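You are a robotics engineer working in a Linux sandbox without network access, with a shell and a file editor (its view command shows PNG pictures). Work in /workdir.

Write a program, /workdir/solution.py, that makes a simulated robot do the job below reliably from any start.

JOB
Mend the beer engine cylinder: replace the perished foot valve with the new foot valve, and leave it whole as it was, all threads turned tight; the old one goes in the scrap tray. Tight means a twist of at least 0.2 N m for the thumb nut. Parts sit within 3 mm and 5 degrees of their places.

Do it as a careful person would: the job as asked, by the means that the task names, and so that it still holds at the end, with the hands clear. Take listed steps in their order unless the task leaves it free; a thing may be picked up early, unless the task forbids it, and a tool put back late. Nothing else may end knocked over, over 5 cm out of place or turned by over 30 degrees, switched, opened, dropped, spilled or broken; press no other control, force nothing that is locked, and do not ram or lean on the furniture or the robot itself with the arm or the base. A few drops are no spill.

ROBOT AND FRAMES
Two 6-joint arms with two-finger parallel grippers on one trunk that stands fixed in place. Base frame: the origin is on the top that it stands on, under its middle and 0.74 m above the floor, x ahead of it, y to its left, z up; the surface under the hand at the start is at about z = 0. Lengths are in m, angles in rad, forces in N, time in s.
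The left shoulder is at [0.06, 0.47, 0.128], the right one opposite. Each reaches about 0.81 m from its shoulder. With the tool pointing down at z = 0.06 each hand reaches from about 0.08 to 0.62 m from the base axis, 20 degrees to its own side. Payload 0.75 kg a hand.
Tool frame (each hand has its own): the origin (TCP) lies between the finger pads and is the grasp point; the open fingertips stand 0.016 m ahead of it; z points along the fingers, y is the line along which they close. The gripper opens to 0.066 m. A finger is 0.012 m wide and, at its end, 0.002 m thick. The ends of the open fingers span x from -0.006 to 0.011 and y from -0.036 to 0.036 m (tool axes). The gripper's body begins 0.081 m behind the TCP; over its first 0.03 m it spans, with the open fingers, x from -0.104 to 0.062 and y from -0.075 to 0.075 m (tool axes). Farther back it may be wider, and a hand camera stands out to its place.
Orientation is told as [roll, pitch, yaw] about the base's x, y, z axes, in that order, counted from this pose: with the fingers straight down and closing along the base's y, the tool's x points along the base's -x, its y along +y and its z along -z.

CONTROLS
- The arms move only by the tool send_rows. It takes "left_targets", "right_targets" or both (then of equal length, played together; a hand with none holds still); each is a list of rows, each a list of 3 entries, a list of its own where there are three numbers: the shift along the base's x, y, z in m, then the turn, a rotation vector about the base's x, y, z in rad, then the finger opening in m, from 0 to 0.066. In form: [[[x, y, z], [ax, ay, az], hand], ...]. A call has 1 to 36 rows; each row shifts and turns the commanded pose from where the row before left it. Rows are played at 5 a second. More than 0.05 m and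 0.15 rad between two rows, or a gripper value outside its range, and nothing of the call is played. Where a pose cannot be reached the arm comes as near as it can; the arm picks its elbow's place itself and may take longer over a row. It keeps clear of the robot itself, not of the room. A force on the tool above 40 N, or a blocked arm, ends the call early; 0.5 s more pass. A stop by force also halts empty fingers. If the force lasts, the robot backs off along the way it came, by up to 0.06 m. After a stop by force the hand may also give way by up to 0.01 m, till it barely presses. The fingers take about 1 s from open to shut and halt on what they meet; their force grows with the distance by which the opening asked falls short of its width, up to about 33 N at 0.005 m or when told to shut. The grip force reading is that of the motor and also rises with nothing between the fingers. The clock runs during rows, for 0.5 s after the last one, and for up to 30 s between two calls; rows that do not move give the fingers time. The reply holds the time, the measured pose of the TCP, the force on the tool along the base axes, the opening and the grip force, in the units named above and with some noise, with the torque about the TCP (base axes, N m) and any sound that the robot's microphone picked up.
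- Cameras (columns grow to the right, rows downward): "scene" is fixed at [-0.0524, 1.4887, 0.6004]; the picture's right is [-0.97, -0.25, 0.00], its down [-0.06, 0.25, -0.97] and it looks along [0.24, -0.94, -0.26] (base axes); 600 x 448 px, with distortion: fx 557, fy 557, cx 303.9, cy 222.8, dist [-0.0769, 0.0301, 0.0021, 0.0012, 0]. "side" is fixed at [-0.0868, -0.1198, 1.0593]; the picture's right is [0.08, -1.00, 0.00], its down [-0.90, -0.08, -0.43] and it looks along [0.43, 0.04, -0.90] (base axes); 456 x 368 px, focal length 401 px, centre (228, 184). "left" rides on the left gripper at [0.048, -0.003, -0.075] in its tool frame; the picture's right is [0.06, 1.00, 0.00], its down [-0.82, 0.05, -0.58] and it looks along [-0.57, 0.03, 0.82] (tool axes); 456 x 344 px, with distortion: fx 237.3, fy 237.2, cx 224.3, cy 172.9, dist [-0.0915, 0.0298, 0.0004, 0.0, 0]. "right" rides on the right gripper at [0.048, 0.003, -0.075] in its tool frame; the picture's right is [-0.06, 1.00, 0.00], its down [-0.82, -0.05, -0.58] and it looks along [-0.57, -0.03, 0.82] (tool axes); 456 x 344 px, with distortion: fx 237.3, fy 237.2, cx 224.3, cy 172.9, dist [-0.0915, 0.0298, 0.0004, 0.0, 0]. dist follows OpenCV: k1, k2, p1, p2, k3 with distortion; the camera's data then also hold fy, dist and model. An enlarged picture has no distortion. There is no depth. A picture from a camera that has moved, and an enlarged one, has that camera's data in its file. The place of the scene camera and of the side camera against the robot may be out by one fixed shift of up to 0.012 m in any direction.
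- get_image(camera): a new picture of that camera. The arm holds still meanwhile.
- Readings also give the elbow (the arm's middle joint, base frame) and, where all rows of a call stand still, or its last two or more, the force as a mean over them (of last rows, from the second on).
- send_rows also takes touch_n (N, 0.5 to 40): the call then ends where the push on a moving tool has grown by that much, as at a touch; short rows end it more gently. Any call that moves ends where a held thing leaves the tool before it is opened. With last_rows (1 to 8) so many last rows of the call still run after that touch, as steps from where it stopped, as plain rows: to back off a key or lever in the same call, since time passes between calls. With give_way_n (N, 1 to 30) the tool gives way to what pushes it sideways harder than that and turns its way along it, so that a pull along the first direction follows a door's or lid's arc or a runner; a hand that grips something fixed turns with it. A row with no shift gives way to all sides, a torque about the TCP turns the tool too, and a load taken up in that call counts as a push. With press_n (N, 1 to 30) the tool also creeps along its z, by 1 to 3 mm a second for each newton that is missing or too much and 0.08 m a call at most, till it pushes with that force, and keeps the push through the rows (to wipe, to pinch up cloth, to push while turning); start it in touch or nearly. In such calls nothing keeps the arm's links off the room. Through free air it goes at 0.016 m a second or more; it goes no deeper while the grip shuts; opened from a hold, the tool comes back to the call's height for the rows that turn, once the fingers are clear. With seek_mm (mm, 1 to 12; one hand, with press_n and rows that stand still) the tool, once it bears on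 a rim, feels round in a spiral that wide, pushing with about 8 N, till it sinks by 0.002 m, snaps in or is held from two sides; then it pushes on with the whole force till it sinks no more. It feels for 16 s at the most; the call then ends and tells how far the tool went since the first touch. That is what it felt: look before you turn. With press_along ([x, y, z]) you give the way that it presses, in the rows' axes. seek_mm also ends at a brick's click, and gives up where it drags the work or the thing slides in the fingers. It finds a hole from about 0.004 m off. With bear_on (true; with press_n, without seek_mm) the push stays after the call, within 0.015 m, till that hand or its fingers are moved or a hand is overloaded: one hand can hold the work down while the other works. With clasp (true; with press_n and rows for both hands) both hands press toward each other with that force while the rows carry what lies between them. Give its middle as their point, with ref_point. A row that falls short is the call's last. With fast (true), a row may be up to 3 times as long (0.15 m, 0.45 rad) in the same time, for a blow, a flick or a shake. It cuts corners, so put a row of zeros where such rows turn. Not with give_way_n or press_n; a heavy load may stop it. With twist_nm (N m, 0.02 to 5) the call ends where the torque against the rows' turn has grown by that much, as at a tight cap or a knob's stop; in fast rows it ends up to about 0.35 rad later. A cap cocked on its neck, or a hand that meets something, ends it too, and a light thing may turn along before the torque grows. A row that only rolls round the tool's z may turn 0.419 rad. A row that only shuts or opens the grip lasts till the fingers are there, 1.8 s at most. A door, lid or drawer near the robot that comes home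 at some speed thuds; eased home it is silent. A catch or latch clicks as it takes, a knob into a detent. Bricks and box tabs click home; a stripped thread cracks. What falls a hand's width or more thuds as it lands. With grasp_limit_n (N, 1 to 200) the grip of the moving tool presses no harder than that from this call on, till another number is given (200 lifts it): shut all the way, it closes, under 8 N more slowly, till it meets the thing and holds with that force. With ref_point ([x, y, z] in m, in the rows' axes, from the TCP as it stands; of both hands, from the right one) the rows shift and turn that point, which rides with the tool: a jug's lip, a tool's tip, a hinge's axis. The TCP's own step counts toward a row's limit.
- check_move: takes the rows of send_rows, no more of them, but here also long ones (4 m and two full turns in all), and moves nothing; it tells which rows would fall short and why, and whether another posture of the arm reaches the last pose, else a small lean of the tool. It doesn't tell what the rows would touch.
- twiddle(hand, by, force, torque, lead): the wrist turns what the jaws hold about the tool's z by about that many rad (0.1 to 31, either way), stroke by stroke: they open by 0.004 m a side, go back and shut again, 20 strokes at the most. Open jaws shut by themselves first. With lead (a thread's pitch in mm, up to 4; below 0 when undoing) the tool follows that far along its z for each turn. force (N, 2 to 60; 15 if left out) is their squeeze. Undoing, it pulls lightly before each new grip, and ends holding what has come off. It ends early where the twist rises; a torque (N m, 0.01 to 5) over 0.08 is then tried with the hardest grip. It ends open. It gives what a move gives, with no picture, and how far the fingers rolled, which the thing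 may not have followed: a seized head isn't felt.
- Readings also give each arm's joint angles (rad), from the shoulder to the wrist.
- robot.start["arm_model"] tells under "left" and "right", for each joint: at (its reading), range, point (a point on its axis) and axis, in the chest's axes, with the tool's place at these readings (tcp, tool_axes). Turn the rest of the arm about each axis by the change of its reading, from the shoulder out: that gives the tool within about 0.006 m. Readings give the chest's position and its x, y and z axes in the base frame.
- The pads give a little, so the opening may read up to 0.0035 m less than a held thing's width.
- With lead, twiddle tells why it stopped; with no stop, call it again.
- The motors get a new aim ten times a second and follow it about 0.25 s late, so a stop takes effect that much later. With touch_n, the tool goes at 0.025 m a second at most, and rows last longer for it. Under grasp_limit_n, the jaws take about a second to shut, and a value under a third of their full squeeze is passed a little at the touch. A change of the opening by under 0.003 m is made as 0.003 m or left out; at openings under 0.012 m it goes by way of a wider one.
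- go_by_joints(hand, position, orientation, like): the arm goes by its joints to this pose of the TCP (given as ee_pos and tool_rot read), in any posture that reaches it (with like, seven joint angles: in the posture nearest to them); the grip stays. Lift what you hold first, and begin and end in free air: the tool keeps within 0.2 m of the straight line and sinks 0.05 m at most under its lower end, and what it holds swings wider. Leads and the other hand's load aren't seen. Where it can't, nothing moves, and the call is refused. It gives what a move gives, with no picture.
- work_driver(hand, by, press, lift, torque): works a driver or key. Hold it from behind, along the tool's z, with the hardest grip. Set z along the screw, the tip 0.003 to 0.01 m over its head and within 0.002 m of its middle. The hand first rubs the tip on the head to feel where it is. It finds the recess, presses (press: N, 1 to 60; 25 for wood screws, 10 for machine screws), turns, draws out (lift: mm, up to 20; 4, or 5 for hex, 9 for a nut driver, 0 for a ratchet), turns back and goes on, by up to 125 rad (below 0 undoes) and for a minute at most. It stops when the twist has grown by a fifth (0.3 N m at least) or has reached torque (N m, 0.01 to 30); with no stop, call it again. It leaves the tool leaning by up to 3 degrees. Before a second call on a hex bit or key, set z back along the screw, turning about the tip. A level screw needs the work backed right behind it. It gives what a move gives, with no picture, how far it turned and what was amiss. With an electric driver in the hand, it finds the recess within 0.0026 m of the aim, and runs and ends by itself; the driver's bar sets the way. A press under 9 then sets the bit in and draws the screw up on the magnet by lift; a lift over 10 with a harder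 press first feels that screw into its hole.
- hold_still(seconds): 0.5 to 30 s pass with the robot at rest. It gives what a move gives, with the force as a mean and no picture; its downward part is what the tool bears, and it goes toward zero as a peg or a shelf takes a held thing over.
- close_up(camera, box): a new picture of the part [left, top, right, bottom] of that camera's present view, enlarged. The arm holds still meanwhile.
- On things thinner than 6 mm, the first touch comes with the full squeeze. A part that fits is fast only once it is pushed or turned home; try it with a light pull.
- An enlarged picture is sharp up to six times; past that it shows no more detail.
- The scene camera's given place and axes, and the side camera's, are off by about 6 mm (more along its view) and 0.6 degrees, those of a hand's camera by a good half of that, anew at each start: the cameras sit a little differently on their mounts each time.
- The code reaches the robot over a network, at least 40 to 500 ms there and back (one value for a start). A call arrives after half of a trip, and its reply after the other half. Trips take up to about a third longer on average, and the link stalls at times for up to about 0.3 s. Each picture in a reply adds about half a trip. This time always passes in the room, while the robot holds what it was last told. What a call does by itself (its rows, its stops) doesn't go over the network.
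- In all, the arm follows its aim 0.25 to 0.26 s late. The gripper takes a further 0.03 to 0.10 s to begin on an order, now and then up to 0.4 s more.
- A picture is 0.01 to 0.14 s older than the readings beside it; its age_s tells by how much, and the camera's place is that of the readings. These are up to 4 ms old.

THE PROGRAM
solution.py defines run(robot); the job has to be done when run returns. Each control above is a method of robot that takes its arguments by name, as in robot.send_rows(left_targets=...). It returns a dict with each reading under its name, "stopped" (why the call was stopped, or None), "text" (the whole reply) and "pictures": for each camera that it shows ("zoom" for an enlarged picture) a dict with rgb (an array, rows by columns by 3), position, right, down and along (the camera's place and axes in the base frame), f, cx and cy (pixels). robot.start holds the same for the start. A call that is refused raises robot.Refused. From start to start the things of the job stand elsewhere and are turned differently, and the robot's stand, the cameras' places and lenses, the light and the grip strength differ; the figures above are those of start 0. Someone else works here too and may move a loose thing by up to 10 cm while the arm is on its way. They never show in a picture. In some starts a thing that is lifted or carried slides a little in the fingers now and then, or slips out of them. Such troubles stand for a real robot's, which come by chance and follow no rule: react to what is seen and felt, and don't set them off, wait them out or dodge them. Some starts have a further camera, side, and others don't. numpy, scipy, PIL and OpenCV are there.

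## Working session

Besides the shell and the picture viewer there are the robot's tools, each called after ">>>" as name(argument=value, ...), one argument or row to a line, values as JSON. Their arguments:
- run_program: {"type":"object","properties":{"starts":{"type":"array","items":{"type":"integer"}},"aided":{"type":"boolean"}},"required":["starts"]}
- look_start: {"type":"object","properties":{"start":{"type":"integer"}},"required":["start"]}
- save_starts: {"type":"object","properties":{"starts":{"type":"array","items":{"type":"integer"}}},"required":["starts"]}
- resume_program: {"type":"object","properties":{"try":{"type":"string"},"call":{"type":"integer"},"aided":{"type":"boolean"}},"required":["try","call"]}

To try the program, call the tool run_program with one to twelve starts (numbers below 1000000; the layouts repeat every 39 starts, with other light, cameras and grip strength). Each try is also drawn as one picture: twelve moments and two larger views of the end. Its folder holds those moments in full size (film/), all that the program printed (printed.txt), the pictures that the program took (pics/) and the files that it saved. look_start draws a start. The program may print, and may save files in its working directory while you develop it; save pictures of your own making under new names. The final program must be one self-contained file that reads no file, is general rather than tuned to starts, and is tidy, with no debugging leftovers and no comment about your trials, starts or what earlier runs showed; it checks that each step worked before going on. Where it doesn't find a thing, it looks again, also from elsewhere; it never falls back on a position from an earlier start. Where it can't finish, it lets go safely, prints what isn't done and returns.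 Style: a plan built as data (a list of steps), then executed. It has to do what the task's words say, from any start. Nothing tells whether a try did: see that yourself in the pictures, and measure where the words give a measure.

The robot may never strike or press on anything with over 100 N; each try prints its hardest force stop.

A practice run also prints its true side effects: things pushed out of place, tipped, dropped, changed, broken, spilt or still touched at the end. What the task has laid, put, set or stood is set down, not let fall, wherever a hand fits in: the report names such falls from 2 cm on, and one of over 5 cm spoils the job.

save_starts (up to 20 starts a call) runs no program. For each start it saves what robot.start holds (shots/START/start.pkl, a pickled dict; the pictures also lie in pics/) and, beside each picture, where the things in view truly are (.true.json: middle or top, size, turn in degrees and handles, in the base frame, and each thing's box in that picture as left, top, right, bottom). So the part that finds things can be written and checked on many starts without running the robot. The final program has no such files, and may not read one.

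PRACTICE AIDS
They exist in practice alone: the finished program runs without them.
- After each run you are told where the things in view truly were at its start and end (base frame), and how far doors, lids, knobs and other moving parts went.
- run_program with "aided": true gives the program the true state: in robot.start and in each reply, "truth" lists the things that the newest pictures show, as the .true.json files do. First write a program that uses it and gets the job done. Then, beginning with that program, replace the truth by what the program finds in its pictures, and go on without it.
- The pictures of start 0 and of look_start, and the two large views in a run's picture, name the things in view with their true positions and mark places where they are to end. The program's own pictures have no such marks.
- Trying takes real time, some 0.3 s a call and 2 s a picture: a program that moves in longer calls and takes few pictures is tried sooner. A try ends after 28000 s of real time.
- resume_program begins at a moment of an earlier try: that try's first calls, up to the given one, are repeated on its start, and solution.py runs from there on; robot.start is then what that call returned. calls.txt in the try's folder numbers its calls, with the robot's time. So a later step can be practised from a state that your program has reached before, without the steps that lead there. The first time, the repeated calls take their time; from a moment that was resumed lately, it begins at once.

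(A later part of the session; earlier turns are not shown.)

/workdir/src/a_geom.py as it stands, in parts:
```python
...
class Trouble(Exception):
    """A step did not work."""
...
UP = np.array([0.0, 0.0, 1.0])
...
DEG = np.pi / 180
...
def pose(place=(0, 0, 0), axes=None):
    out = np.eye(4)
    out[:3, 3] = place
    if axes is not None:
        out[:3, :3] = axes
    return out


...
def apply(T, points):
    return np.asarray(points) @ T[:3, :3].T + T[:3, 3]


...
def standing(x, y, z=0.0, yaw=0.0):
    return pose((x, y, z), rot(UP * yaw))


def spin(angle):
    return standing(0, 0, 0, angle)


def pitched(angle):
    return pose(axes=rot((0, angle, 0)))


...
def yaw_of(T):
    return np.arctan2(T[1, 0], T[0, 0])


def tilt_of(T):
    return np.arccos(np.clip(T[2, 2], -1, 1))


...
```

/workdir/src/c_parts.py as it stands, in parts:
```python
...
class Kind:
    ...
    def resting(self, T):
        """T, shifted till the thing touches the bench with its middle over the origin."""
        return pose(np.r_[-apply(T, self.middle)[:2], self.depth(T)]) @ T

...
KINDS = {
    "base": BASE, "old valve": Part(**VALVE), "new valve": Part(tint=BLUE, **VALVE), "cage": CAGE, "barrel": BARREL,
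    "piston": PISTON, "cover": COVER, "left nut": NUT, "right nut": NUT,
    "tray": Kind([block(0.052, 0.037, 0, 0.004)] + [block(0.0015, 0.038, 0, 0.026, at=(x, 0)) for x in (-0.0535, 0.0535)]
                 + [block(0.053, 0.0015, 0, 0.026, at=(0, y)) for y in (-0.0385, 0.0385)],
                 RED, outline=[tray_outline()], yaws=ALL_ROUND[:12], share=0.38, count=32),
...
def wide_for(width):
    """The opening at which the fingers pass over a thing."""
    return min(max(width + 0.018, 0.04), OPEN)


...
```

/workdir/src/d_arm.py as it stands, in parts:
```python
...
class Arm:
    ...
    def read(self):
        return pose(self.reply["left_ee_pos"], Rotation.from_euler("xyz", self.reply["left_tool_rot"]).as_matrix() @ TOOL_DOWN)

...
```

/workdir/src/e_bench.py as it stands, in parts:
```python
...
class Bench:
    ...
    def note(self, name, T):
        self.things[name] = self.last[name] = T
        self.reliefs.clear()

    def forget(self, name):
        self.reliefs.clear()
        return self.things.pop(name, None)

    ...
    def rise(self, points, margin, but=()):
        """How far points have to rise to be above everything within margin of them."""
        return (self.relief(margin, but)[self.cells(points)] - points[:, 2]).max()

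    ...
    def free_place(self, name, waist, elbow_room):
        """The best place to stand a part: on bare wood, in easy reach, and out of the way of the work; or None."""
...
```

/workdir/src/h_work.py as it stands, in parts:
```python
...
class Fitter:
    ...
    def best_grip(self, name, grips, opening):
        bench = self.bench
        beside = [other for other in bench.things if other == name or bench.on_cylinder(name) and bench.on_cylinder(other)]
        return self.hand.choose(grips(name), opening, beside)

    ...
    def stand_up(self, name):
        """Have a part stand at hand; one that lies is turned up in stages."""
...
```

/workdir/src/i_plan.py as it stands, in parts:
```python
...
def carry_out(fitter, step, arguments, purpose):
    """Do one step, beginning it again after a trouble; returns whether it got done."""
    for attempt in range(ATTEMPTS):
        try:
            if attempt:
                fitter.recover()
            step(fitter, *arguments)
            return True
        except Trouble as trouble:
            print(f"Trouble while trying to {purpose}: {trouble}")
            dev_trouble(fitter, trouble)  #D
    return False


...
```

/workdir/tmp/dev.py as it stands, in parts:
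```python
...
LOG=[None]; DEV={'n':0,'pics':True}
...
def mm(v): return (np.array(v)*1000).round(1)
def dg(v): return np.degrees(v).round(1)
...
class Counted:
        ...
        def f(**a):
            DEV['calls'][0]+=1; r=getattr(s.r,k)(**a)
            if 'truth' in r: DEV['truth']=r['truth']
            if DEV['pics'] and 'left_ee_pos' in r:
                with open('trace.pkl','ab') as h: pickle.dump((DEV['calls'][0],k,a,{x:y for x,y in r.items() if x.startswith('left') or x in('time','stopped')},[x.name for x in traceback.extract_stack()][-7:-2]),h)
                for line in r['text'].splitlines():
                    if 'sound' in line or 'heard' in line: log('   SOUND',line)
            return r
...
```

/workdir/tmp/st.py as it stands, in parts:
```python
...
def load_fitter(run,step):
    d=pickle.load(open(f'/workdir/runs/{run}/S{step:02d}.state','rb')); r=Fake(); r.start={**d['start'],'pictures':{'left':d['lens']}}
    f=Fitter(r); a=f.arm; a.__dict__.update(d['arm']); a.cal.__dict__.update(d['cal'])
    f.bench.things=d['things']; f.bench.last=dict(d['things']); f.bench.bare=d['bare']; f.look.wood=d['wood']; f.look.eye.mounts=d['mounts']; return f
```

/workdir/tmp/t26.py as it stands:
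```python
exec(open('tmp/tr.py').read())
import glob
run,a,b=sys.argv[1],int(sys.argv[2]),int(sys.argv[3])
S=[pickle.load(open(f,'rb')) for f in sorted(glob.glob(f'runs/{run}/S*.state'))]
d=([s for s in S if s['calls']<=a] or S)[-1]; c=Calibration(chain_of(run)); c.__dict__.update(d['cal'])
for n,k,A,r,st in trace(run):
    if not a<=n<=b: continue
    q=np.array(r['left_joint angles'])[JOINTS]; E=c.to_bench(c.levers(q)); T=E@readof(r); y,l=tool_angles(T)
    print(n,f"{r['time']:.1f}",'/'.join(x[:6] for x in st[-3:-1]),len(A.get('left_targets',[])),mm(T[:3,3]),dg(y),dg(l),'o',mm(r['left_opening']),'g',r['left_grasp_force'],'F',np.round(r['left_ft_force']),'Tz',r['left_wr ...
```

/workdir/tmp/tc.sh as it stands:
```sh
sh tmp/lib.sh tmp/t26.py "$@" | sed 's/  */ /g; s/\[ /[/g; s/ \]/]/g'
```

```bash
cd /workdir; cat tmp/lg.sh; sh tmp/lg.sh 037_start77 5 6 | cut -c1-220 | tail -60
```

```text
# compact log: sh tmp/lg.sh run fromstep tostep
sed -n "/STEP $2 /,/STEP $3 /p" runs/$1/log.txt | grep -v "shut on .*nut\|glance\|^      \[" | sed 's/  */ /g; s/\[ /[/g; s/ \]/]/g; s/ cpu.*//' | cut -c1-150
 [042_sight] share 0.80/0.77 n 123 d [-0.3 -0.6 1.2] [0. -0.1 -0.1] 
 [043_piston] share 0.69/0.68 n 101 d [-0.4 -0.3 -1.5] [0.2 0.2 -0.] at [-0.4 -0.3 58.5] tilt 0.3 yaw -0.0
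 grip at t=295 off [0.4 0.2 -1.1] [-0. -0. 0.] F [-0.7, -0.5, 0.2] Tz 0.04 o 39.9 q5 -0.45
 shut on piston: 9.1
 choose room 0.028 yaw -150.0 lean [-2.5 4.4] at [-168.5 -44.3 120.7]
 STOP stopped in row 12 (left hand): the held thing left the tool; the commanded pose is now the measured one
TROUBLE the arm was stopped (stopped in row 12 (left hand): the held thing left the tool; the commanded pose is now the measured one) t 304.4 call 216
 DROPPED piston [-168.8 -41.8 49.2]
 find piston
 [044_piston] share 0.63/0.49 n 121 d [53.7 5.9 18.2] [1.7 81.8 -1.9] at [-115.1 -35.9 18.2] tilt 81.8 yaw -2.2
 [045_piston] share 0.79/0.76 n 248 d [0.8 0.2 -0.2] [-0.2 -3.7 0.] at [-114.9 -33.5 22.5] tilt 78.1 yaw -2.4
 [047_rack] share 0.21/0.20 n 72 d [-39.8 0.3 0.] [-0. 0. 77.3] at [-15.3 64.8 0.] tilt 0.0 yaw 77.3
 [048_rack] share 0.15/0.11 n 97 d [19. 3.4 -0.] [0. 0. 150.3] at [-6.8 38.6 -0.] tilt 0.0 yaw 150.3
 [049_rack] share 0.11/0.10 n 119 d [7.4 -19.7 0.] [-0. 0. 60.9] at [-63.8 -59.5 0.] tilt 0.0 yaw 60.9
 choose room 0.028 yaw -2.4 lean [-1.2 -29.8] at [-77.6 -31.4 49.7]
 [051_piston] share 0.77/0.71 n 224 d [-1.7 -3.7 -7.8] [0.1 0.6 -0.1] at [-115.6 -33.6 22.7] tilt 78.8 yaw -2.0
 grip at t=335 off [-0.2 0.7 -0.8] [-0. -0.1 0.2] F [-0.4, 0.0, 0.0] Tz -0.03 o 39.9 q5 2.03
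 shut on piston: 9.1
 choose room 0.028 yaw 30.6 lean [6.6 -11.3] at [-223. -26.2 33.5]
 [052_held] share 0.65/0.61 n 337 d [2.1 -0.1 7.7] [0. 0.2 -0.2] at [42.4 0.1 5.6] tilt 71.8 yaw -1.1
 lowered t=347 off [0.3 -0.8 -0.3] [-0. 0.1 -0.3] F [-0.6, -0.8, -0.7] Tz 0.07 o 9.1 q5 2.52
 bears t=348 off [0.3 -0.9 -0.4] [-0. 0.1 -0.3] F [0.6, 0.8, 3.6] Tz 0.05 o 9.1 q5 2.52
 [053_piston] share 0.76/0.63 n 332 d [0.2 3.1 1.3] [-1.8 2.6 -0.5] at [-256.9 -43.8 27.3] tilt 98.3 yaw -146.1
 via [-188.5 -28.5 81.8]
 via [204.8 308.2 116.8]
 [056_rack] share 0.18/0.18 n 208 d [-6.5 1.7 0.] [0. 0. 164.5] at [-124.9 59.1 0.] tilt 0.0 yaw 164.5
 [057_rack] share 0.14/0.12 n 82 d [24.5 -4. 0.] [0. 0. 61.6] at [-67. 83.8 0.] tilt 0.0 yaw 61.6
 [058_rack] share 0.19/0.18 n 203 d [11.5 -34.3 0.] [0. -0. 164.5] at [-124.8 59. 0.] tilt 0.0 yaw 164.5
 choose room 0.028 yaw -150.5 lean [-1.1 2.] at [-224.7 -25.6 32.7]
 [060_piston] share 0.76/0.73 n 269 d [0.3 -0.1 0.3] [-0.1 -0. -0.1] at [-256.6 -43.9 27.6] tilt 98.3 yaw -145.8
 grip at t=386 off [-0.4 0.6 -0.7] [0. -0.3 0.1] F [-0.3, -0.1, 1.2] Tz -0.08 o 39.9 q5 -0.81
 shut on piston: 9.1
 choose room 0.028 yaw 15.9 lean [-0.3 1.2] at [149.6 322.4 33.1]
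 [061_held] share 0.83/0.65 n 86 d [-1.6 0.7 3.2] [0. 3.6 -0.8] at [-38.5 0.4 9.2] tilt 87.4 yaw 169.9
 lowered t=400 off [0.6 0.8 -0.3] [0.1 -0.1 -0.4] F [-1.5, -0.8, 6.5] Tz 0.03 o 9.1 q5 0.14
 bears t=400 off [1. 0.9 -0.4] [0.1 -0.1 -0.5] F [-1.9, -1.3, 9.6] Tz -0.02 o 9.1 q5 0.14
 [062_piston] share 0.59/0.55 n 264 d [-1.4 -2.7 1.4] [2.1 -2.8 -2.3] at [184.6 330.1 27.5] tilt 98.3 yaw 25.2
 via [204.5 315.5 124.7]
 [065_rack] share 0.31/0.16 n 233 d [0.3 -1.6 -0.] [0. -0. 90.2] at [79.7 395.1 -0.] tilt 0.0 yaw 90.2
 [066_rack] share 0.39/0.30 n 159 d [-4.9 -4.1 -0.] [-0. -0. 90.2] at [185.4 230.6 -0.] tilt 0.0 yaw 90.2
 [067_rack] share 0.73/0.65 n 185 d [0.1 -13.3 -0.] [-0. -0. 0.3] at [155.3 200.5 -0.] tilt 0.0 yaw 0.3
 choose room 0.028 yaw 12.5 lean [0.5 -2.3] at [148.5 322.1 32.8]
 [069_piston] share 0.59/0.58 n 257 d [0.4 0.1 -0.6] [-0.1 0.3 0.] at [185. 330.2 26.9] tilt 98.0 yaw 25.6
 grip at t=433 off [0.7 0.1 -1.1] [0.1 -0.3 0.2] F [0.0, 0.4, 0.5] Tz -0.04 o 39.9 q5 0.10
 shut on piston: 9.1
 choose room 0.028 yaw -72.9 lean [0.8 0.2] at [-152.5 -49.8 32.4]
 [070_held] share 0.67/0.42 n 95 d [0.3 -1.3 -6.9] [0.1 -17.4 1.7] at [-36. -1.4 -1.4] tilt 66.8 yaw 176.5
 lowered t=446 off [-0.2 -1.1 0.4] [0.1 0. -0.2] F [0.3, 0.2, 1.4] Tz 0.03 o 9.1 q5 0.27
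 bears t=446 off [-0.6 -1. 0.1] [0.1 0.2 -0.] F [-0.2, -1.0, 3.5] Tz 0.03 o 9.1 q5 0.27
TROUBLE the arm does not reach there t 455.1 call 315 at [-152.6 -51. 299.1] ['park:1688', 'stand_up:1675', 'put_by:1652', 'set_down:1632', 'rise:1211
TROUBLE the arm does not reach there t 455.1 call 315 at [-152.6 -51. 299.1] ['recover:1923', 'free_hand:1919', 'rise:1211', 'plumb:953', 'go:928']
TROUBLE the arm does not reach there t 455.1 call 315 at [-152.6 -51. 299.1] ['recover:1923', 'free_hand:1919', 'rise:1211', 'plumb:953', 'go:928']
TROUBLE the arm does not reach there t 455.1 call 315 at [-152.6 -51. 299.1] ['recover:1923', 'free_hand:1919', 'rise:1211', 'plumb:953', 'go:928']
TROUBLE the arm does not reach there t 455.1 call 315 at [-152.6 -51. 299.1] ['recover:1923', 'free_hand:1919', 'rise:1211', 'plumb:953', 'go:928']
TROUBLE the arm does not reach there t 455.1 call 315 at [-152.6 -51. 299.1] ['give_up:1930', 'free_hand:1919', 'rise:1211', 'plumb:953', 'go:928']
TROUBLE the arm does not reach there t 455.1 call 315 at [-152.6 -51. 299.1] ['recover:1923', 'free_hand:1919', 'rise:1211', 'plumb:953', 'go:928']
TROUBLE the arm does not reach there t 455.1 call 315 at [-152.6 -51. 299.1] ['recover:1923', 'free_hand:1919', 'rise:1211', 'plumb:953', 'go:928']
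TROUBLE the arm does not reach there t 455.1 call 315 at [-152.6 -51. 299.1] ['recover:1923', 'free_hand:1919', 'rise:1211', 'plumb:953', 'go:928']
TROUBLE the arm does not reach there t 455.1 call 315 at [-152.6 -51. 299.1] ['recover:1923', 'free_hand:1919', 'rise:1211', 'plumb:953', 'go:928']
TROUBLE the arm does not reach there t 455.1 call 315 at [-152.6 -51. 299.1] ['recover:1923', 'free_hand:1919', 'rise:1211', 'plumb:953', 'go:928']
```

View /workdir/runs/037_start77/film.png

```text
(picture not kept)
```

```bash
cd /workdir; grep -l "left the tool" runs/0{2,3}*/printed.txt | grep -v "035_\|036_" | while read f; do echo $f $(grep "left the tool" $f | sed 's/Trouble while trying to //; s/: the arm was stopped (stopped in row/ r/; s/(left hand).*//' | tr '\n' ';'); done; echo; for r in 037_start40 037_start60; do sh tmp/lg.sh $r 8 9; done; sh tmp/lg.sh 037_start76 9 10 | head -20
```

```text
runs/027_start1/printed.txt screw the left nut tight r 3 ;
runs/030_start0/printed.txt put the perished valve in the scrap tray r 9 ;
runs/030_start13/printed.txt take off the left nut r 3 ;take off the left nut r 6 ;
runs/030_start4/printed.txt put back the piston r 3 ;
runs/032_start15/printed.txt take off the right nut r 1 ;take off the right nut r 6 ;
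runs/033_start22/printed.txt take off the left nut r 12 ;take off the left nut r 13 ;
runs/034_start29/printed.txt put back the barrel r 3 ;put back the cover r 3 ;
runs/034_start34/printed.txt take off the right nut r 14 ;
runs/037_start58/printed.txt take off the right nut r 15 ;take off the right nut r 14 ;take off the right nut r 3 ;
runs/037_start77/printed.txt take out the piston r 12 ;

STEP 8 put the perished valve in the scrap tray t=416 call 292
 [062_tray] share 0.66/0.53 n 78 d [-1.6 -0.3 0.] [-0. 0. 0.3] at [128.9 -164.5 0.] tilt 0.0 yaw 58.6
 choose room 0.028 yaw -57.0 lean [-1.7 -1.1] at [0.8 -1.2 58.1]
 choose room 0.028 yaw -57.0 lean [-1.7 -1.1] at [0.8 -1.2 58.1]
 choose room 0.028 yaw -57.0 lean [-1.7 -1.1] at [0.8 -1.2 58.1]
 [063_sight] share 0.82/0.79 n 365 d [-0.3 -0.2 -0.4] [0. 0. -0.] 
 [064_old_valve] share 0.76/0.73 n 211 d [0. -0.2 -0.4] [0.1 0.1 -0.] at [0. -0.2 17.6] tilt 0.1 yaw -0.0
 grip at t=431 off [-0.5 -0.4 -2.1] [-0. -0. -0.1] F [-0.5, -0.8, 0.9] Tz -0.01 o 40.0 q5 -0.03
 shut on old valve: 21.8
TROUBLE the fingers did not get the old valve t 432.4 call 307 at [0.4 -1.6 55.5] ['scrap:1713', 'fetch:1683', 'take:1614', 'shut:1264']
 [065_tray] share 0.67/0.59 n 78 d [0.4 -1.2 0.] [-0. 0. 0.1] at [129.3 -165.7 0.] tilt 0.0 yaw 58.7
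 choose room 0.028 yaw -57.0 lean [-1.7 -1.1] at [0.8 -1.4 57.7]
 choose room 0.028 yaw -57.0 lean [-1.7 -1.1] at [0.8 -1.4 57.7]
 choose room 0.028 yaw -57.0 lean [-1.7 -1.1] at [0.8 -1.4 57.7]
 [066_sight] share 0.81/0.78 n 359 d [-0.3 0. 0.] [-0. 0.1 -0.] 
 [067_old_valve] share 0.77/0.74 n 211 d [-0.1 -0.3 0.3] [0.1 0.1 0.] at [-0.1 -0.5 17.9] tilt 0.1 yaw 0.0
 grip at t=450 off [0.5 0.2 -0.3] [-0.1 0.1 0.1] F [-0.1, -0.3, 0.7] Tz 0.01 o 40.0 q5 -0.03
 shut on old valve: 9.6
 [068_tray] share 0.59/0.40 n 54 d [0.9 0.1 0.] [-0. 0. -0.] at [130.2 -165.7 0.] tilt 0.0 yaw 58.6
 choose room 0.028 yaw -54.8 lean [-0. -0.] at [131.3 -167.4 44.]
 [069_held] share 0.58/0.50 n 227 d [-1.1 -0. 1.9] [0.2 -0.9 -0.1] at [1.6 0.2 41.7] tilt 178.8 yaw 123.2
 lowered t=463 off [-0.7 0.9 -0.2] [0.1 0.1 0.1] F [0.5, -0.4, 1.4] Tz -0.04 o 9.6 q5 -0.02
 lowered t=464 off [-0.8 0.7 -1.4] [0. 0. 0.1] F [-0.5, -0.5, 1.1] Tz -0.02 o 9.6 q5 -0.02
 bears t=464 off [-0.7 0.6 -1.7] [0.1 -0.1 0.] F [-0.6, 0.9, 3.8] Tz -0.06 o 9.6 q5 -0.02
 [070_tray] share 0.64/0.53 n 75 d [-1.6 0.9 0.] [-0. 0. -0.1] at [128.7 -164.8 0.] tilt 0.0 yaw 58.5
 not red 698 6565
STEP 9 fit the new valve t=469 call 344
STEP 8 put the perished valve in the scrap tray t=502 call 308
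 [074_tray] share 0.78/0.69 n 78 d [0.2 0.6 0.] [0. 0. -0.5] at [70.9 -142.6 -0.] tilt 0.0 yaw 63.0
 choose room 0.028 yaw -57.0 lean [-1.7 -1.1] at [0.8 -1.2 58.1]
 choose room 0.028 yaw -57.0 lean [-1.7 -1.1] at [0.8 -1.2 58.1]
 choose room 0.028 yaw -57.0 lean [-1.7 -1.1] at [0.8 -1.2 58.1]
 [075_sight] share 0.83/0.81 n 347 d [-0.1 0. -0.2] [0. 0.1 -0.] 
 [076_old_valve] share 0.81/0.79 n 213 d [-0.1 -0.1 -0.1] [0.2 0.1 0.] at [-0.1 -0.1 17.9] tilt 0.2 yaw 0.0
 grip at t=517 off [0.4 -0. -1.] [-0.1 -0.2 0.3] F [0.9, 0.0, 1.1] Tz -0.03 o 40.0 q5 -0.14
 shut on old valve: 22.0
TROUBLE the fingers did not get the old valve t 518.8 call 319 at [0. -0.4 55.2] ['scrap:1713', 'fetch:1683', 'take:1614', 'shut:1264']
 [077_tray] share 0.79/0.72 n 78 d [0.4 -0.1 -0.] [0. 0. 0.1] at [71.3 -142.7 -0.] tilt 0.0 yaw 63.1
 choose room 0.028 yaw -57.0 lean [-1.7 -1.1] at [0.7 -1.3 57.9]
 choose room 0.028 yaw -57.0 lean [-1.7 -1.1] at [0.7 -1.3 57.9]
 choose room 0.028 yaw -57.0 lean [-1.7 -1.1] at [0.7 -1.3 57.9]
 [078_sight] share 0.81/0.80 n 355 d [-0. -0. -0.1] [-0. 0. 0.] 
 [079_old_valve] share 0.81/0.79 n 220 d [-0.1 0.1 0.2] [0.3 0.2 0.] at [-0.1 -0.1 18.1] tilt 0.3 yaw 0.0
 grip at t=538 off [0.1 -0.8 -1.] [-0.2 0.1 -0.1] F [2.1, -2.9, -0.3] Tz -0.04 o 40.0 q5 -0.15
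 shut on old valve: 9.4
 [080_tray] share 0.86/0.84 n 58 d [0.4 -0. 0.] [0. 0. -0.4] at [71.7 -142.7 0.] tilt 0.0 yaw 62.7
 choose room 0.02 yaw -54.3 lean [0. 0.] at [73.1 -144.8 43.2]
 [081_held] share 0.72/0.70 n 229 d [-1. 0.1 -0.2] [-0. -0.7 -0.3] at [2.1 0. 38.9] tilt 178.7 yaw 122.6
 lowered t=554 off [-0.2 -0.3 -0.7] [-0. 0.3 0.1] F [-0.3, -0.1, 3.5] Tz 0.04 o 9.4 q5 -0.04
 bears t=554 off [-0.1 -0.4 -0.7] [-0. 0.3 0.1] F [0.3, -1.1, 6.5] Tz 0.05 o 9.4 q5 -0.04
 [082_tray] share 0.76/0.72 n 77 d [0.1 -0.3 0.] [0. 0. 0.2] at [71.8 -143. 0.] tilt 0.0 yaw 62.9
 not red 732 6565
STEP 9 fit the new valve t=560 call 353
STEP 9 fit the new valve t=561 call 300
 choose room 0.028 yaw -72.1 lean [-1.9 -0.6] at [-84.7 96.6 40.6]
 choose room 0.028 yaw -72.1 lean [-1.9 -0.6] at [-84.7 96.6 40.6]
 [056_new_valve] share 0.68/0.66 n 418 d [1.3 0.2 -0.4] [0.5 0.2 -0.] at [-83.9 98.2 0.1] tilt 0.5 yaw -15.1
 grip at t=580 off [-0.6 -0.4 -3.7] [-0.3 0.1 -0.1] F [-1.8, 0.2, 0.3] Tz -0.04 o 39.8 q5 -0.47
 shut on new valve: 21.6
TROUBLE the fingers did not get the new valve t 582.0 call 313 at [-82.9 95.9 36.7] ['seat:1752', 'fetch:1683', 'take:1614', 'shut:1264']
 choose room 0.028 yaw -72.1 lean [-1.9 -0.6] at [-83.4 96.9 40.2]
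 choose room 0.028 yaw -72.1 lean [-1.9 -0.6] at [-83.4 96.9 40.2]
 [057_new_valve] share 0.71/0.67 n 415 d [1. -2.9 -0.1] [-0.3 -0. -0.] at [-82.9 95.3 0.] tilt 0.3 yaw -15.2
 grip at t=594 off [0.3 0. 0.1] [0.1 0.1 -0.] F [1.0, -0.2, 2.2] Tz 0.0 o 39.8 q5 -0.47
 shut on new valve: 9.6
 choose room 0.028 yaw -56.9 lean [-1.7 -1.] at [0.9 -1.3 58.2]
 [058_held] share 0.56/0.48 n 233 d [-0.5 0.2 0.] [-0.3 0.1 0.3] at [2.4 0.2 40.1] tilt 177.9 yaw 123.4
 [059_held] share 0.58/0.54 n 233 d [-0.2 0. 0.] [-0.1 -0.1 0.] at [2.2 0.3 40.2] tilt 178.1 yaw 123.4
 [060_sight] share 0.78/0.72 n 223 d [-0.3 -0.1 0.3] [-0.2 0. -0.] 
 gate 0.034 try 0 t=621 off [0.7 -0.2 0.4] [-0.2 0.2 0.1] F [1.4, -0.2, -1.5] Tz 0.05 o 9.6 q5 -0.19
 in? t=622 off [2.3 -2.2 0.1] [-0.7 -0.3 0.1] F [2.2, -1.0, 0.4] Tz -0.04 o 9.6 q5 -0.19
 in? t=624 off [0.1 -0.3 -1.7] [0.1 -0.3 -0.2] F [0.7, 1.0, 1.3] Tz -0.02 o 9.6 q5 -0.19
 in? t=626 off [-0.1 -1.3 -5.9] [-0.2 -0. 0.] F [-0.5, -1.2, 1.8] Tz 0.02 o 9.6 q5 -0.19
```

```bash
cd /workdir; sh tmp/lg.sh 037_start58 3 4 | grep -v "stroke\|_rack" | cut -c1-140
```

```text
STEP 3 take off the right nut t=143 call 90
 [028_sight] share 0.82/0.71 n 100 d [-0. -0.5 0.2] [-0.2 -0.3 0.] 
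 [029_right_nut] share 0.55/0.53 n 257 d [-0.2 -0.2 -0.5] [0.6 1. 0.] at [-0.2 -50.2 164.5] tilt 1.2 yaw 0.0
 pull 0.9 -4.9
 pull 2.9 -5.9
 pull 6.9 -3.0
 choose room 0.028 yaw 39.9 lean [-1.1 1.1] at [68.3 168.3 20.4]
 STOP stopped in row 15 (left hand): the held thing left the tool; the commanded pose is now the measured one
TROUBLE the arm was stopped (stopped in row 15 (left hand): the held thing left the tool; the commanded pose is now the measured one) t 233.
 DROPPED right nut [68.9 167.9 54.5]
 find right nut
 [030_right_nut] share 0.06/0.06 n 131 d [-6. 11.3 9.2] [-72.3 67.7 71.9] at [62.8 179.2 9.3] tilt 90.3 yaw -91.3
 [031_right_nut] share 0.75/0.71 n 212 d [4.4 -2.5 14.2] [0. -179.6 -0.9] at [41.5 129.4 14.3] tilt 179.3 yaw -180.0
 [033_right_nut] share 0.60/0.57 n 207 d [-0.3 0.1 -1.8] [0. -1.4 -0.] at [41.2 129.6 12.5] tilt 178.9 yaw -180.0
 choose room 0.028 yaw 74.7 lean [-39.9 10.] at [43.6 138.8 13.5]
 [039_right_nut] share 0.56/0.52 n 415 d [-0.4 1.3 -2.5] [0.1 0.6 -0.] at [40.7 130.8 10.3] tilt 179.2 yaw -180.0
 grip at t=270 off [-0.4 0.3 1.] [0. 0. -0.1] F [-0.9, -0.1, 3.7] Tz -0.02 o 41.9 q5 0.89
 choose room 0.028 yaw -15.5 lean [-12.5 -46.1] at [-216.2 2.2 22.7]
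 [040_held] share 0.55/0.53 n 450 d [1. 0.1 -0.6] [-0.1 -0.8 -0.2] at [7.5 0.1 7.5] tilt 43.0 yaw 78.5
 lowered t=284 off [-0.2 -1.2 -0.] [0.1 -0.2 -0.] F [-0.6, 0.7, 5.0] Tz 0.04 o 24.3 q5 2.44
 bears t=284 off [-0.2 -1.3 -0.1] [0.2 -0.4 -0.1] F [-1.4, 2.9, 6.8] Tz 0.0 o 24.3 q5 2.44
 [041_right_nut] share 0.52/0.50 n 451 d [-0.3 -3.8 -1.6] [-0.3 -1. -0.] at [-215.2 -3.2 10.7] tilt 88.6 yaw 74.3
 choose room 0.012 yaw -10.2 lean [23.3 23.8] at [-199.7 -10. 21.1]
 [044_right_nut] share 0.85/0.63 n 20 d [-0.3 -6.3 -1.7] [1. 3.7 -0.3] at [-215.6 -9.4 9.1] tilt 92.5 yaw 75.1
 find right nut
 [045_right_nut] share 0.60/0.47 n 133 d [1.2 -0.1 11.3] [12. 88.4 -12.2] at [-214.2 -3.3 11.4] tilt 89.0 yaw -17.3
 [046_right_nut] share 0.66/0.62 n 158 d [0.2 -0.8 -1.6] [0.2 1.3 1.3] at [-214. -4. 9.8] tilt 90.3 yaw -161.8
 choose room 0.028 yaw -14.1 lean [0.1 0.3] at [-202.9 -6.8 22.]
 [047_right_nut] share 0.58/0.43 n 314 d [-1.1 1. 0.6] [-0.2 -0.8 -1.3] at [-215.7 -2.8 11.7] tilt 89.4 yaw -32.8
 grip at t=315 off [0.7 0. 0.] [0.4 0. -0.4] F [0.1, 0.0, 1.3] Tz -0.02 o 41.9 q5 1.13
 choose room 0.028 yaw 135.1 lean [0. 0.] at [-3.9 227.8 22.1]
 STOP stopped in row 14 (left hand): the held thing left the tool; the commanded pose is now the measured one
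TROUBLE the arm was stopped (stopped in row 14 (left hand): the held thing left the tool; the commanded pose is now the measured one) t 321.
 DROPPED right nut [-103.7 105.2 95.7]
 find right nut
 [048_right_nut] share 0.05/0.04 n 129 d [0.6 -3. 11.3] [-122.5 4.7 127.7] at [-103.1 102.2 11.4] tilt 87.6 yaw 178.8
 [049_right_nut] share 0.75/0.64 n 113 d [2.2 -4.4 -0.6] [0.9 0.6 -0.] at [-67.3 23.1 -0.5] tilt 1.1 yaw -0.0
 [051_right_nut] share 0.68/0.65 n 133 d [-1. 0.9 0.5] [-0.2 -1. -0.1] at [-68.3 24. 0.] tilt 0.9 yaw -0.1
 choose room 0.012 yaw 179.8 lean [0.7 -24.5] at [-75.7 23.8 17.3]
 [054_right_nut] share 0.70/0.69 n 183 d [-0.7 -0.3 0.2] [-0.5 0.6 0.] at [-69. 23.8 0.2] tilt 0.3 yaw -0.1
 grip at t=361 off [0.8 0.3 -0.5] [-0.9 0.9 -0.] F [0.8, -0.7, 4.0] Tz -0.02 o 42.2 q5 -1.48
 STOP stopped in row 3 (left hand): the held thing left the tool; the commanded pose is now the measured one
TROUBLE the arm was stopped (stopped in row 3 (left hand): the held thing left the tool; the commanded pose is now the measured one) t 365.9
 DROPPED right nut [-75.3 22.9 91.5]
 find right nut
 [055_right_nut] share 0.81/0.78 n 122 d [4.2 -3.6 -3.1] [0.9 0.5 -0.] at [-71.1 19.3 -3.] tilt 1.0 yaw -0.0
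 [056_right_nut] share 0.69/0.66 n 135 d [-0.7 0.8 1.5] [-0. -0.8 -0.1] at [-72.2 20.7 0.1] tilt 0.9 yaw -0.1
 choose room 0.02 yaw -0.3 lean [0.7 -36.4] at [-76.4 20.4 20.6]
 [059_right_nut] share 0.50/0.44 n 272 d [-0. -0.7 -0.3] [-1. 0.7 0.] at [-72.3 20. -0.2] tilt 0.4 yaw -0.0
 grip at t=393 off [-0.2 0.2 -1.2] [-0.2 0.2 0.2] F [-0.1, -0.4, 0.5] Tz 0.01 o 41.6 q5 2.08
 choose room 0.028 yaw -14.9 lean [-9.1 -34.6] at [-192.2 53.1 20.3]
 [060_held] share 0.61/0.54 n 258 d [0.6 0.1 -0.4] [0. 0. -0.1] at [8.3 0.1 17.8] tilt 144.2 yaw -179.9
 lowered t=402 off [0.1 -0.1 -0.8] [0.1 -0.1 0.1] F [0.8, -1.1, 1.1] Tz 0.03 o 23.7 q5 2.24
 bears t=403 off [0.2 -0.5 -1.3] [0. -0.1 0.1] F [-0.4, 0.0, 3.3] Tz -0.01 o 23.7 q5 2.25
 [061_right_nut] share 0.47/0.45 n 258 d [0.6 0.3 -0.1] [0. -0.5 -0.] at [-187.2 51.7 -0.4] tilt 0.6 yaw -14.9
 choose room 0.028 yaw -14.9 lean [0. -0.] at [-186.7 51.6 19.1]
STEP 4 take off the cover t=406 call 257
```

```bash
cd /workdir; cat tmp/drop.py; cat tmp/lib.sh tmp/st.py tmp/ed.py; for r in 036_start6 036_start0 035_start6; do echo == $r; grep -A9 DROPPED runs/$r/log.txt | grep -v "glance\|_rack" | sed 's/  */ /g' | cut -c1-150 | head -12; done; sh tmp/tc.sh 037_start76 303 313
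```

```text
import glob
def which_start():
    p=DEV['start']['left_ee_pos']
    for f in glob.glob('/workdir/shots/*/start.pkl'):
        if np.allclose(pickle.load(open(f,'rb'))['left_ee_pos'],p,atol=3e-4): return int(f.split('/')[-2])
def arm_drops(f):
    k=which_start(); todo=dict(DROPS.get(k,{})); log('START',k,todo); rows=f.arm.rows
    def dropping(steps,**o):
        if DEV['step'] in todo and f.hand.held and len(steps)>4 and any(x.name=='reach' for x in traceback.extract_stack()):
            n=max(1,int(len(steps)*todo.pop(DEV['step']))); a=f.arm; w=min(a.opening+0.012,OPEN)
            a.call('send_rows',left_targets=[[s[:3].tolist(),s[3:].tolist(),0.0 if i<n else w] for i,s in enumerate(steps[:n+3])])
            a.grip(0); log('INJECTED DROP',f.hand.held); raise Trouble('injected drop')
        return rows(steps,**o)
    f.arm.rows=dropping
_dev_step=dev_step
def dev_step(f,number,purpose):
    if 'step' not in DEV: arm_drops(f)
    DEV['step']=number
    return _dev_step(f,number,purpose)
def rolltest(f):
    a=f.arm; f.over_rod('left nut',0.03); T=a.tool
    for tw in (0.02,0.03,0.05):
        f.wind(-SWING); T=a.tool; s=a.roll(-2*SWING,0,twist_nm=tw); log('ROLLTEST',tw,s,mm((a.tool-T)[:3,3]),a.q[5])
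    a.call('send_rows',left_targets=[[[0,0,0],[0,0,0],0.03]]); f.wind(0)
( cat src/*.py | grep -v '#F$'; cat tmp/dev.py; echo "import sys; sys.path.insert(0,'/workdir/tmp'); LOG[0]=sys.stdout; DEV['pics']=False; from mont import mont"; cat $1 ) > tmp/_lib$$.py; f=tmp/_lib$$.py; shift; python3 $f "$@"; rm $f
class Fake:
    Refused=KeyError
def load_fitter(run,step):
    d=pickle.load(open(f'/workdir/runs/{run}/S{step:02d}.state','rb')); r=Fake(); r.start={**d['start'],'pictures':{'left':d['lens']}}
    f=Fitter(r); a=f.arm; a.__dict__.update(d['arm']); a.cal.__dict__.update(d['cal'])
    f.bench.things=d['things']; f.bench.last=dict(d['things']); f.bench.bare=d['bare']; f.look.wood=d['wood']; f.look.eye.mounts=d['mounts']; return f
def sub(p,a,b,n=1):
    p='src/'+p+'.py' if '/' not in p else p
    s=open(p).read(); assert s.count(a)>=1,(p,a); open(p,'w').write(s.replace(a,b) if n==0 else s.replace(a,b,n))
def cut(p,a,z,b):
    p='src/'+p+'.py' if '/' not in p else p
    s=open(p).read(); i=s.index(a); j=s.index(z,i) if z else len(s); open(p,'w').write(s[:i]+b+s[j:])
== 036_start6
 DROPPED left nut [ -1.4 153.1 108. ]
 find left nut
 [026_left_nut] share 0.05/0.04 n 135 d [ 0. 0.4 12.3] [-89.9 49. 94.4] at [ -1.4 153.5 12.4] tilt 87.2 yaw 121.3
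 [027_left_nut] share 0.70/0.68 n 126 d [ 5.5 0.6 14.7] [ 109.2 32.2 -108.1] at [ 6.6 96.2 14.8] tilt 90.6 yaw 31.2
 [029_left_nut] share 0.61/0.58 n 130 d [ 0.9 -0.4 -4. ] [-0.2 0.1 1. ] at [ 7.5 95.8 10.8] tilt 90.4 yaw 19.4
== 036_start0
 DROPPED left nut [-23.1 11.2 226.8]
 find left nut
 [020_left_nut] share 0.00/0.00 n 0 d [ 0. -0. 12.4] [ 23.5 87.8 -23.5] at [-23.1 11.2 12.5] tilt 90.0 yaw 15.0
 [021_left_nut] share 0.24/0.24 n 90 d [23. -7.9 19.6] [-136.3 5.6 111.8] at [82.1 42.4 19.7] tilt 101.2 yaw -2.8
 [022_left_nut] share 0.24/0.15 n 73 d [ 14.9 -15.3 17.5] [ 93.9 57. -85.1] at [126.3 44.3 17.6] tilt 95.5 yaw 61.1
 [023_left_nut] share 0.60/0.40 n 102 d [-32. -5.2 21.4] [-73.2 73.1 66.9] at [25.5 65.5 21.5] tilt 95.2 yaw -90.8
 [025_left_nut] share 0.35/0.33 n 130 d [ 3.7 -21.2 8.2] [-39.2 80.8 41.4] at [ 3.7 18.8 173.3] tilt 87.3 yaw 55.8
 [026_left_nut] share 0.44/0.37 n 97 d [ 8.5 -22.2 13.9] [-98.9 52.2 90.1] at [ 8.5 -62.2 179. ] tilt 95.4 yaw -57.8
 [027_left_nut] share 0.26/0.25 n 79 d [12.6 4.7 12. ] [ 125.8 6.1 -122.9] at [12.6 44.7 46.1] tilt 91.3 yaw 2.0
== 035_start6
 DROPPED left nut [ -0.9 155.7 106. ]
 find left nut
 [026_left_nut] share 0.04/0.04 n 133 d [-0.8 0.3 12.4] [ 89.2 53.2 -89.9] at [ -1.7 156. 12.5] tilt 89.6 yaw -119.4
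 [027_left_nut] share 0.30/0.26 n 155 d [-29.6 14.8 15.3] [ 49. 87. -43.8] at [24.4 79.2 15.4] tilt 96.4 yaw 121.0
 [028_left_nut] share 0.27/0.27 n 104 d [ -2.7 -13.7 13.4] [-60. 74.7 60. ] at [138.6 149. 13.5] tilt 90.0 yaw -59.5
 [029_left_nut] share 0.22/0.15 n 77 d [12.9 19.7 17.5] [ 109.3 21.5 -119.3] at [150.6 238.9 17.6] tilt 84.9 yaw -154.3
 [031_left_nut] share 0.10/0.09 n 135 d [-1. -0.3 14.3] [ 93.1 52.4 -90.6] at [ -1.9 155.4 14.4] tilt 91.6 yaw 59.7
 [032_left_nut] share 0.33/0.26 n 73 d [ -1.6 -29.8 14.2] [-67.8 68.8 69.3] at [139.7 145. 14.3] tilt 88.8 yaw 89.4
 [033_left_nut] share 0.73/0.55 n 82 d [-34.4 -24.6 39.8] [-68.5 68.6 69.7] at [16.3 48.5 39.9] tilt 89.0 yaw 90.4
303 568.4 plumb/go 1 [-86.9 99. 59.1] -72.8 [-0.9 0.4] o 39.8 g 0.0 F [-2. 2. 0.] Tz 0.06 q5 -0.47 
304 569.6 settle/go 1 [-82.1 95.3 63.1] -72.2 [-1.5 -0.7] o 39.8 g 0.0 F [-1. 0. -2.] Tz -0.02 q5 -0.46 
305 570.9 settle/trim 1 [-82.9 97.1 64.7] -72.1 [-1.2 -0.6] o 39.8 g 0.1 F [-0. -0. -2.] Tz 0.0 q5 -0.45 
306 572.1 settle/go 1 [-82.7 94.8 62.9] -71.7 [-1.7 -0.4] o 39.8 g 0.1 F [-1. 0. 1.] Tz 0.03 q5 -0.46 
307 573.4 settle/trim 1 [-83.3 96.6 61.7] -72.2 [-1.3 0.1] o 39.8 g 0.1 F [-2. 0. 1.] Tz 0.01 q5 -0.47 
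308 575.2 settle/go 4 [-80.8 94.2 43.] -72.2 [-1.4 -0.7] o 39.8 g 0.1 F [1. -0. 2.] Tz -0.02 q5 -0.45 
309 576.4 settle/go 1 [-83.6 95.7 41.4] -72.2 [-1.7 -0.5] o 39.8 g 0.1 F [2. -3. -0.] Tz -0.02 q5 -0.46 
310 577.7 settle/trim 1 [-83.9 98.7 40.9] -71.9 [-1.3 -0.8] o 39.8 g 0.0 F [0. -0. -0.] Tz -0.01 q5 -0.45 
311 579.0 settle/go 1 [-86. 99. 37.6] -72.1 [-0.8 0.1] o 39.8 g 0.2 F [-1. 1. 0.] Tz 0.02 q5 -0.46 
312 580.2 settle/trim 1 [-83.9 96.2 36.4] -72.3 [-1.7 -0.2] o 39.8 g 0.1 F [-2. 0. 0.] Tz -0.04 q5 -0.47 
313 582.0 shut/grip 2 [-82.9 95.9 36.7] -72.4 [-1.7 -0.5] o 21.6 g 33.5 F [-1. 1. -1.] Tz -0.04 q5 -0.47 
```

```bash
cd /workdir; cat > tmp/t40.py <<'EOF'
exec(open('/workdir/tmp/st.py').read())
LOG[0]=open('/dev/null','w')
import collections
def lying(f,name,rng,rolled):
    b=f.bench; part=KINDS[name]; b.forget(name)
    for _ in range(1000):
        tilt=rng.choice(part.tilts); rest=part.resting(spin(rng.uniform(0,6.3))@pitched(tilt*DEG))
        p=np.r_[rng.uniform(-0.2,0.2,2),0]
        if not 0.17<np.linalg.norm(p-f.arm.waist)<0.55: continue
        free=lambda p: b.rise(apply(pose(p)@rest,part.skin)+UP*0.001,0.0)<0
        if not free(p): continue
        if rolled:
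            a=yaw_of(rest@spin(np.pi/2))+rng.choice([0,np.pi])+rng.normal()*0.3; d=np.array([np.cos(a),np.sin(a),0])*0.002
            for k in range(60):
                if not free(p+d): break
                p=p+d
            else: continue
        return pose(p)@rest
def chain(f,name):
    b,h=f.bench,f.hand; part=KINDS[name]; out=''
    def take(name,grips,width,opening=None):
        g=f.best_grip(name,grips,opening or wide_for(width))
        if g is None: raise Trouble('noroom')
        b.forget(name); h.held,h.hold,h.width=name,g[1],width
    f.take=take
    def lower(T): f.T=T
    def let_go(o):
        T=f.T; h.held=None
        if tilt_of(T)<part.sway*DEG+1e-3: T=standing(T[0,3],T[1,3])
        b.note(name,T); f.n+=1
    f.lower=lower; h.let_go=let_go; h.travel=h.rise=lambda *a:None
    f.look.regard_load=f.look.confirm=lambda *a:True; f.look.views=lambda *a:[]
    f.clear_place=lambda n,e=0.0:b.free_place(n,f.arm.waist,e); f.n=0
    try: f.stand_up(name); return f'ok{f.n}'
    except Trouble as t: return f'{t} @{f.n}'
names={'right nut':3,'cover':4,'piston':5,'barrel':6,'cage':7,'new valve':9}
N=int(sys.argv[1])
for name in sys.argv[2:] or names:
    rng=np.random.default_rng(0)
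    for rolled in (0,1):
        c=collections.Counter(); t0=time.time(); bad=[]
        for k in range(N):
            run='037_start%d'%[40,44,50,58,60,75,76][k%7]; f=load_fitter(run,names[name]); T=lying(f,name,rng,rolled); f.bench.note(name,T)
            r=chain(f,name); c[r]+=1
            if r[:2]!='ok': bad.append((run[9:],*mm(apply(T,KINDS[name].middle))[:2].round().astype(int).tolist(),int(dg(tilt_of(T))),int(dg(np.arctan2(T[1,2],T[0,2]))),round(np.linalg.norm(T[:3,3]-f.arm.waist),2).item()))
        print(name,rolled,dict(sorted(c.items())),f'{time.time()-t0:.0f}s',bad[:5] if os.environ.get('V') else '',flush=True)
EOF
(OMP_NUM_THREADS=1 sh tmp/lib.sh tmp/t40.py 14 "right nut" cover piston > tmp/o1 2>&1 & OMP_NUM_THREADS=1 sh tmp/lib.sh tmp/t40.py 14 barrel cage "new valve" > tmp/o2 2>&1; wait); cat tmp/o1 tmp/o2
```

```text
right nut 0 {'noroom @0': 3, 'ok1': 3, 'ok2': 8} 7s 
right nut 1 {'noroom @0': 7, 'ok1': 6, 'ok2': 1} 7s 
cover 0 {'noroom @0': 1, 'ok0': 13} 1s 
cover 1 {'noroom @0': 2, 'ok0': 11, 'ok1': 1} 1s 
piston 0 {'ok0': 5, 'ok1': 3, 'ok2': 6} 5s 
piston 1 {'ok0': 6, 'ok1': 7, 'ok2': 1} 3s 
barrel 0 {'ok0': 10, 'ok1': 2, 'ok2': 2} 3s 
barrel 1 {'ok0': 8, 'ok1': 4, 'ok2': 2} 3s 
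cage 0 {'ok0': 2, 'ok1': 3, 'ok2': 9} 8s 
cage 1 {'ok0': 2, 'ok1': 1, 'ok2': 11} 10s 
new valve 0 {'noroom @0': 1, 'ok0': 1, 'ok1': 3, 'ok2': 8, 'ok3': 1} 8s 
new valve 1 {'noroom @0': 4, 'ok1': 6, 'ok2': 3, 'ok3': 1} 7s 
```

```bash
cd /workdir; V=1 OMP_NUM_THREADS=1 sh tmp/lib.sh tmp/t40.py 42 "right nut"; V=1 OMP_NUM_THREADS=1 sh tmp/lib.sh tmp/t40.py 28 cover
```

```text
right nut 0 {'noroom @0': 4, 'ok0': 10, 'ok1': 12, 'ok2': 15, 'ok3': 1} 18s [('58', 59, 46, 0, 0, 0.42), ('40', 49, -166, 90, 82, 0.45), ('75', 69, -120, 90, 107, 0.5), ('40', -16, 103, 90, -17, 0.18)]
right nut 1 {'noroom @0': 14, 'ok0': 2, 'ok1': 14, 'ok2': 8, 'ok3': 4} 24s [('60', -59, -4, 180, 26, 0.35), ('76', 213, 114, 90, 58, 0.48), ('58', -8, -91, 0, 0, 0.48), ('60', 65, -60, 90, -55, 0.46), ('76', -12, -91, 180, 27, 0.44)]
cover 0 {'noroom @0': 3, 'ok0': 24, 'ok1': 1} 2s [('75', 191, 110, 0, 0, 0.43), ('75', 112, -6, 0, 0, 0.43), ('76', 116, 120, 0, 0, 0.39)]
cover 1 {'noroom @0': 4, 'ok0': 23, 'ok1': 1} 2s [('76', 42, 204, 0, 0, 0.29), ('50', -119, -123, 0, 0, 0.41), ('50', -79, -4, 0, 0, 0.33), ('75', 187, 43, 0, 0, 0.46)]
```

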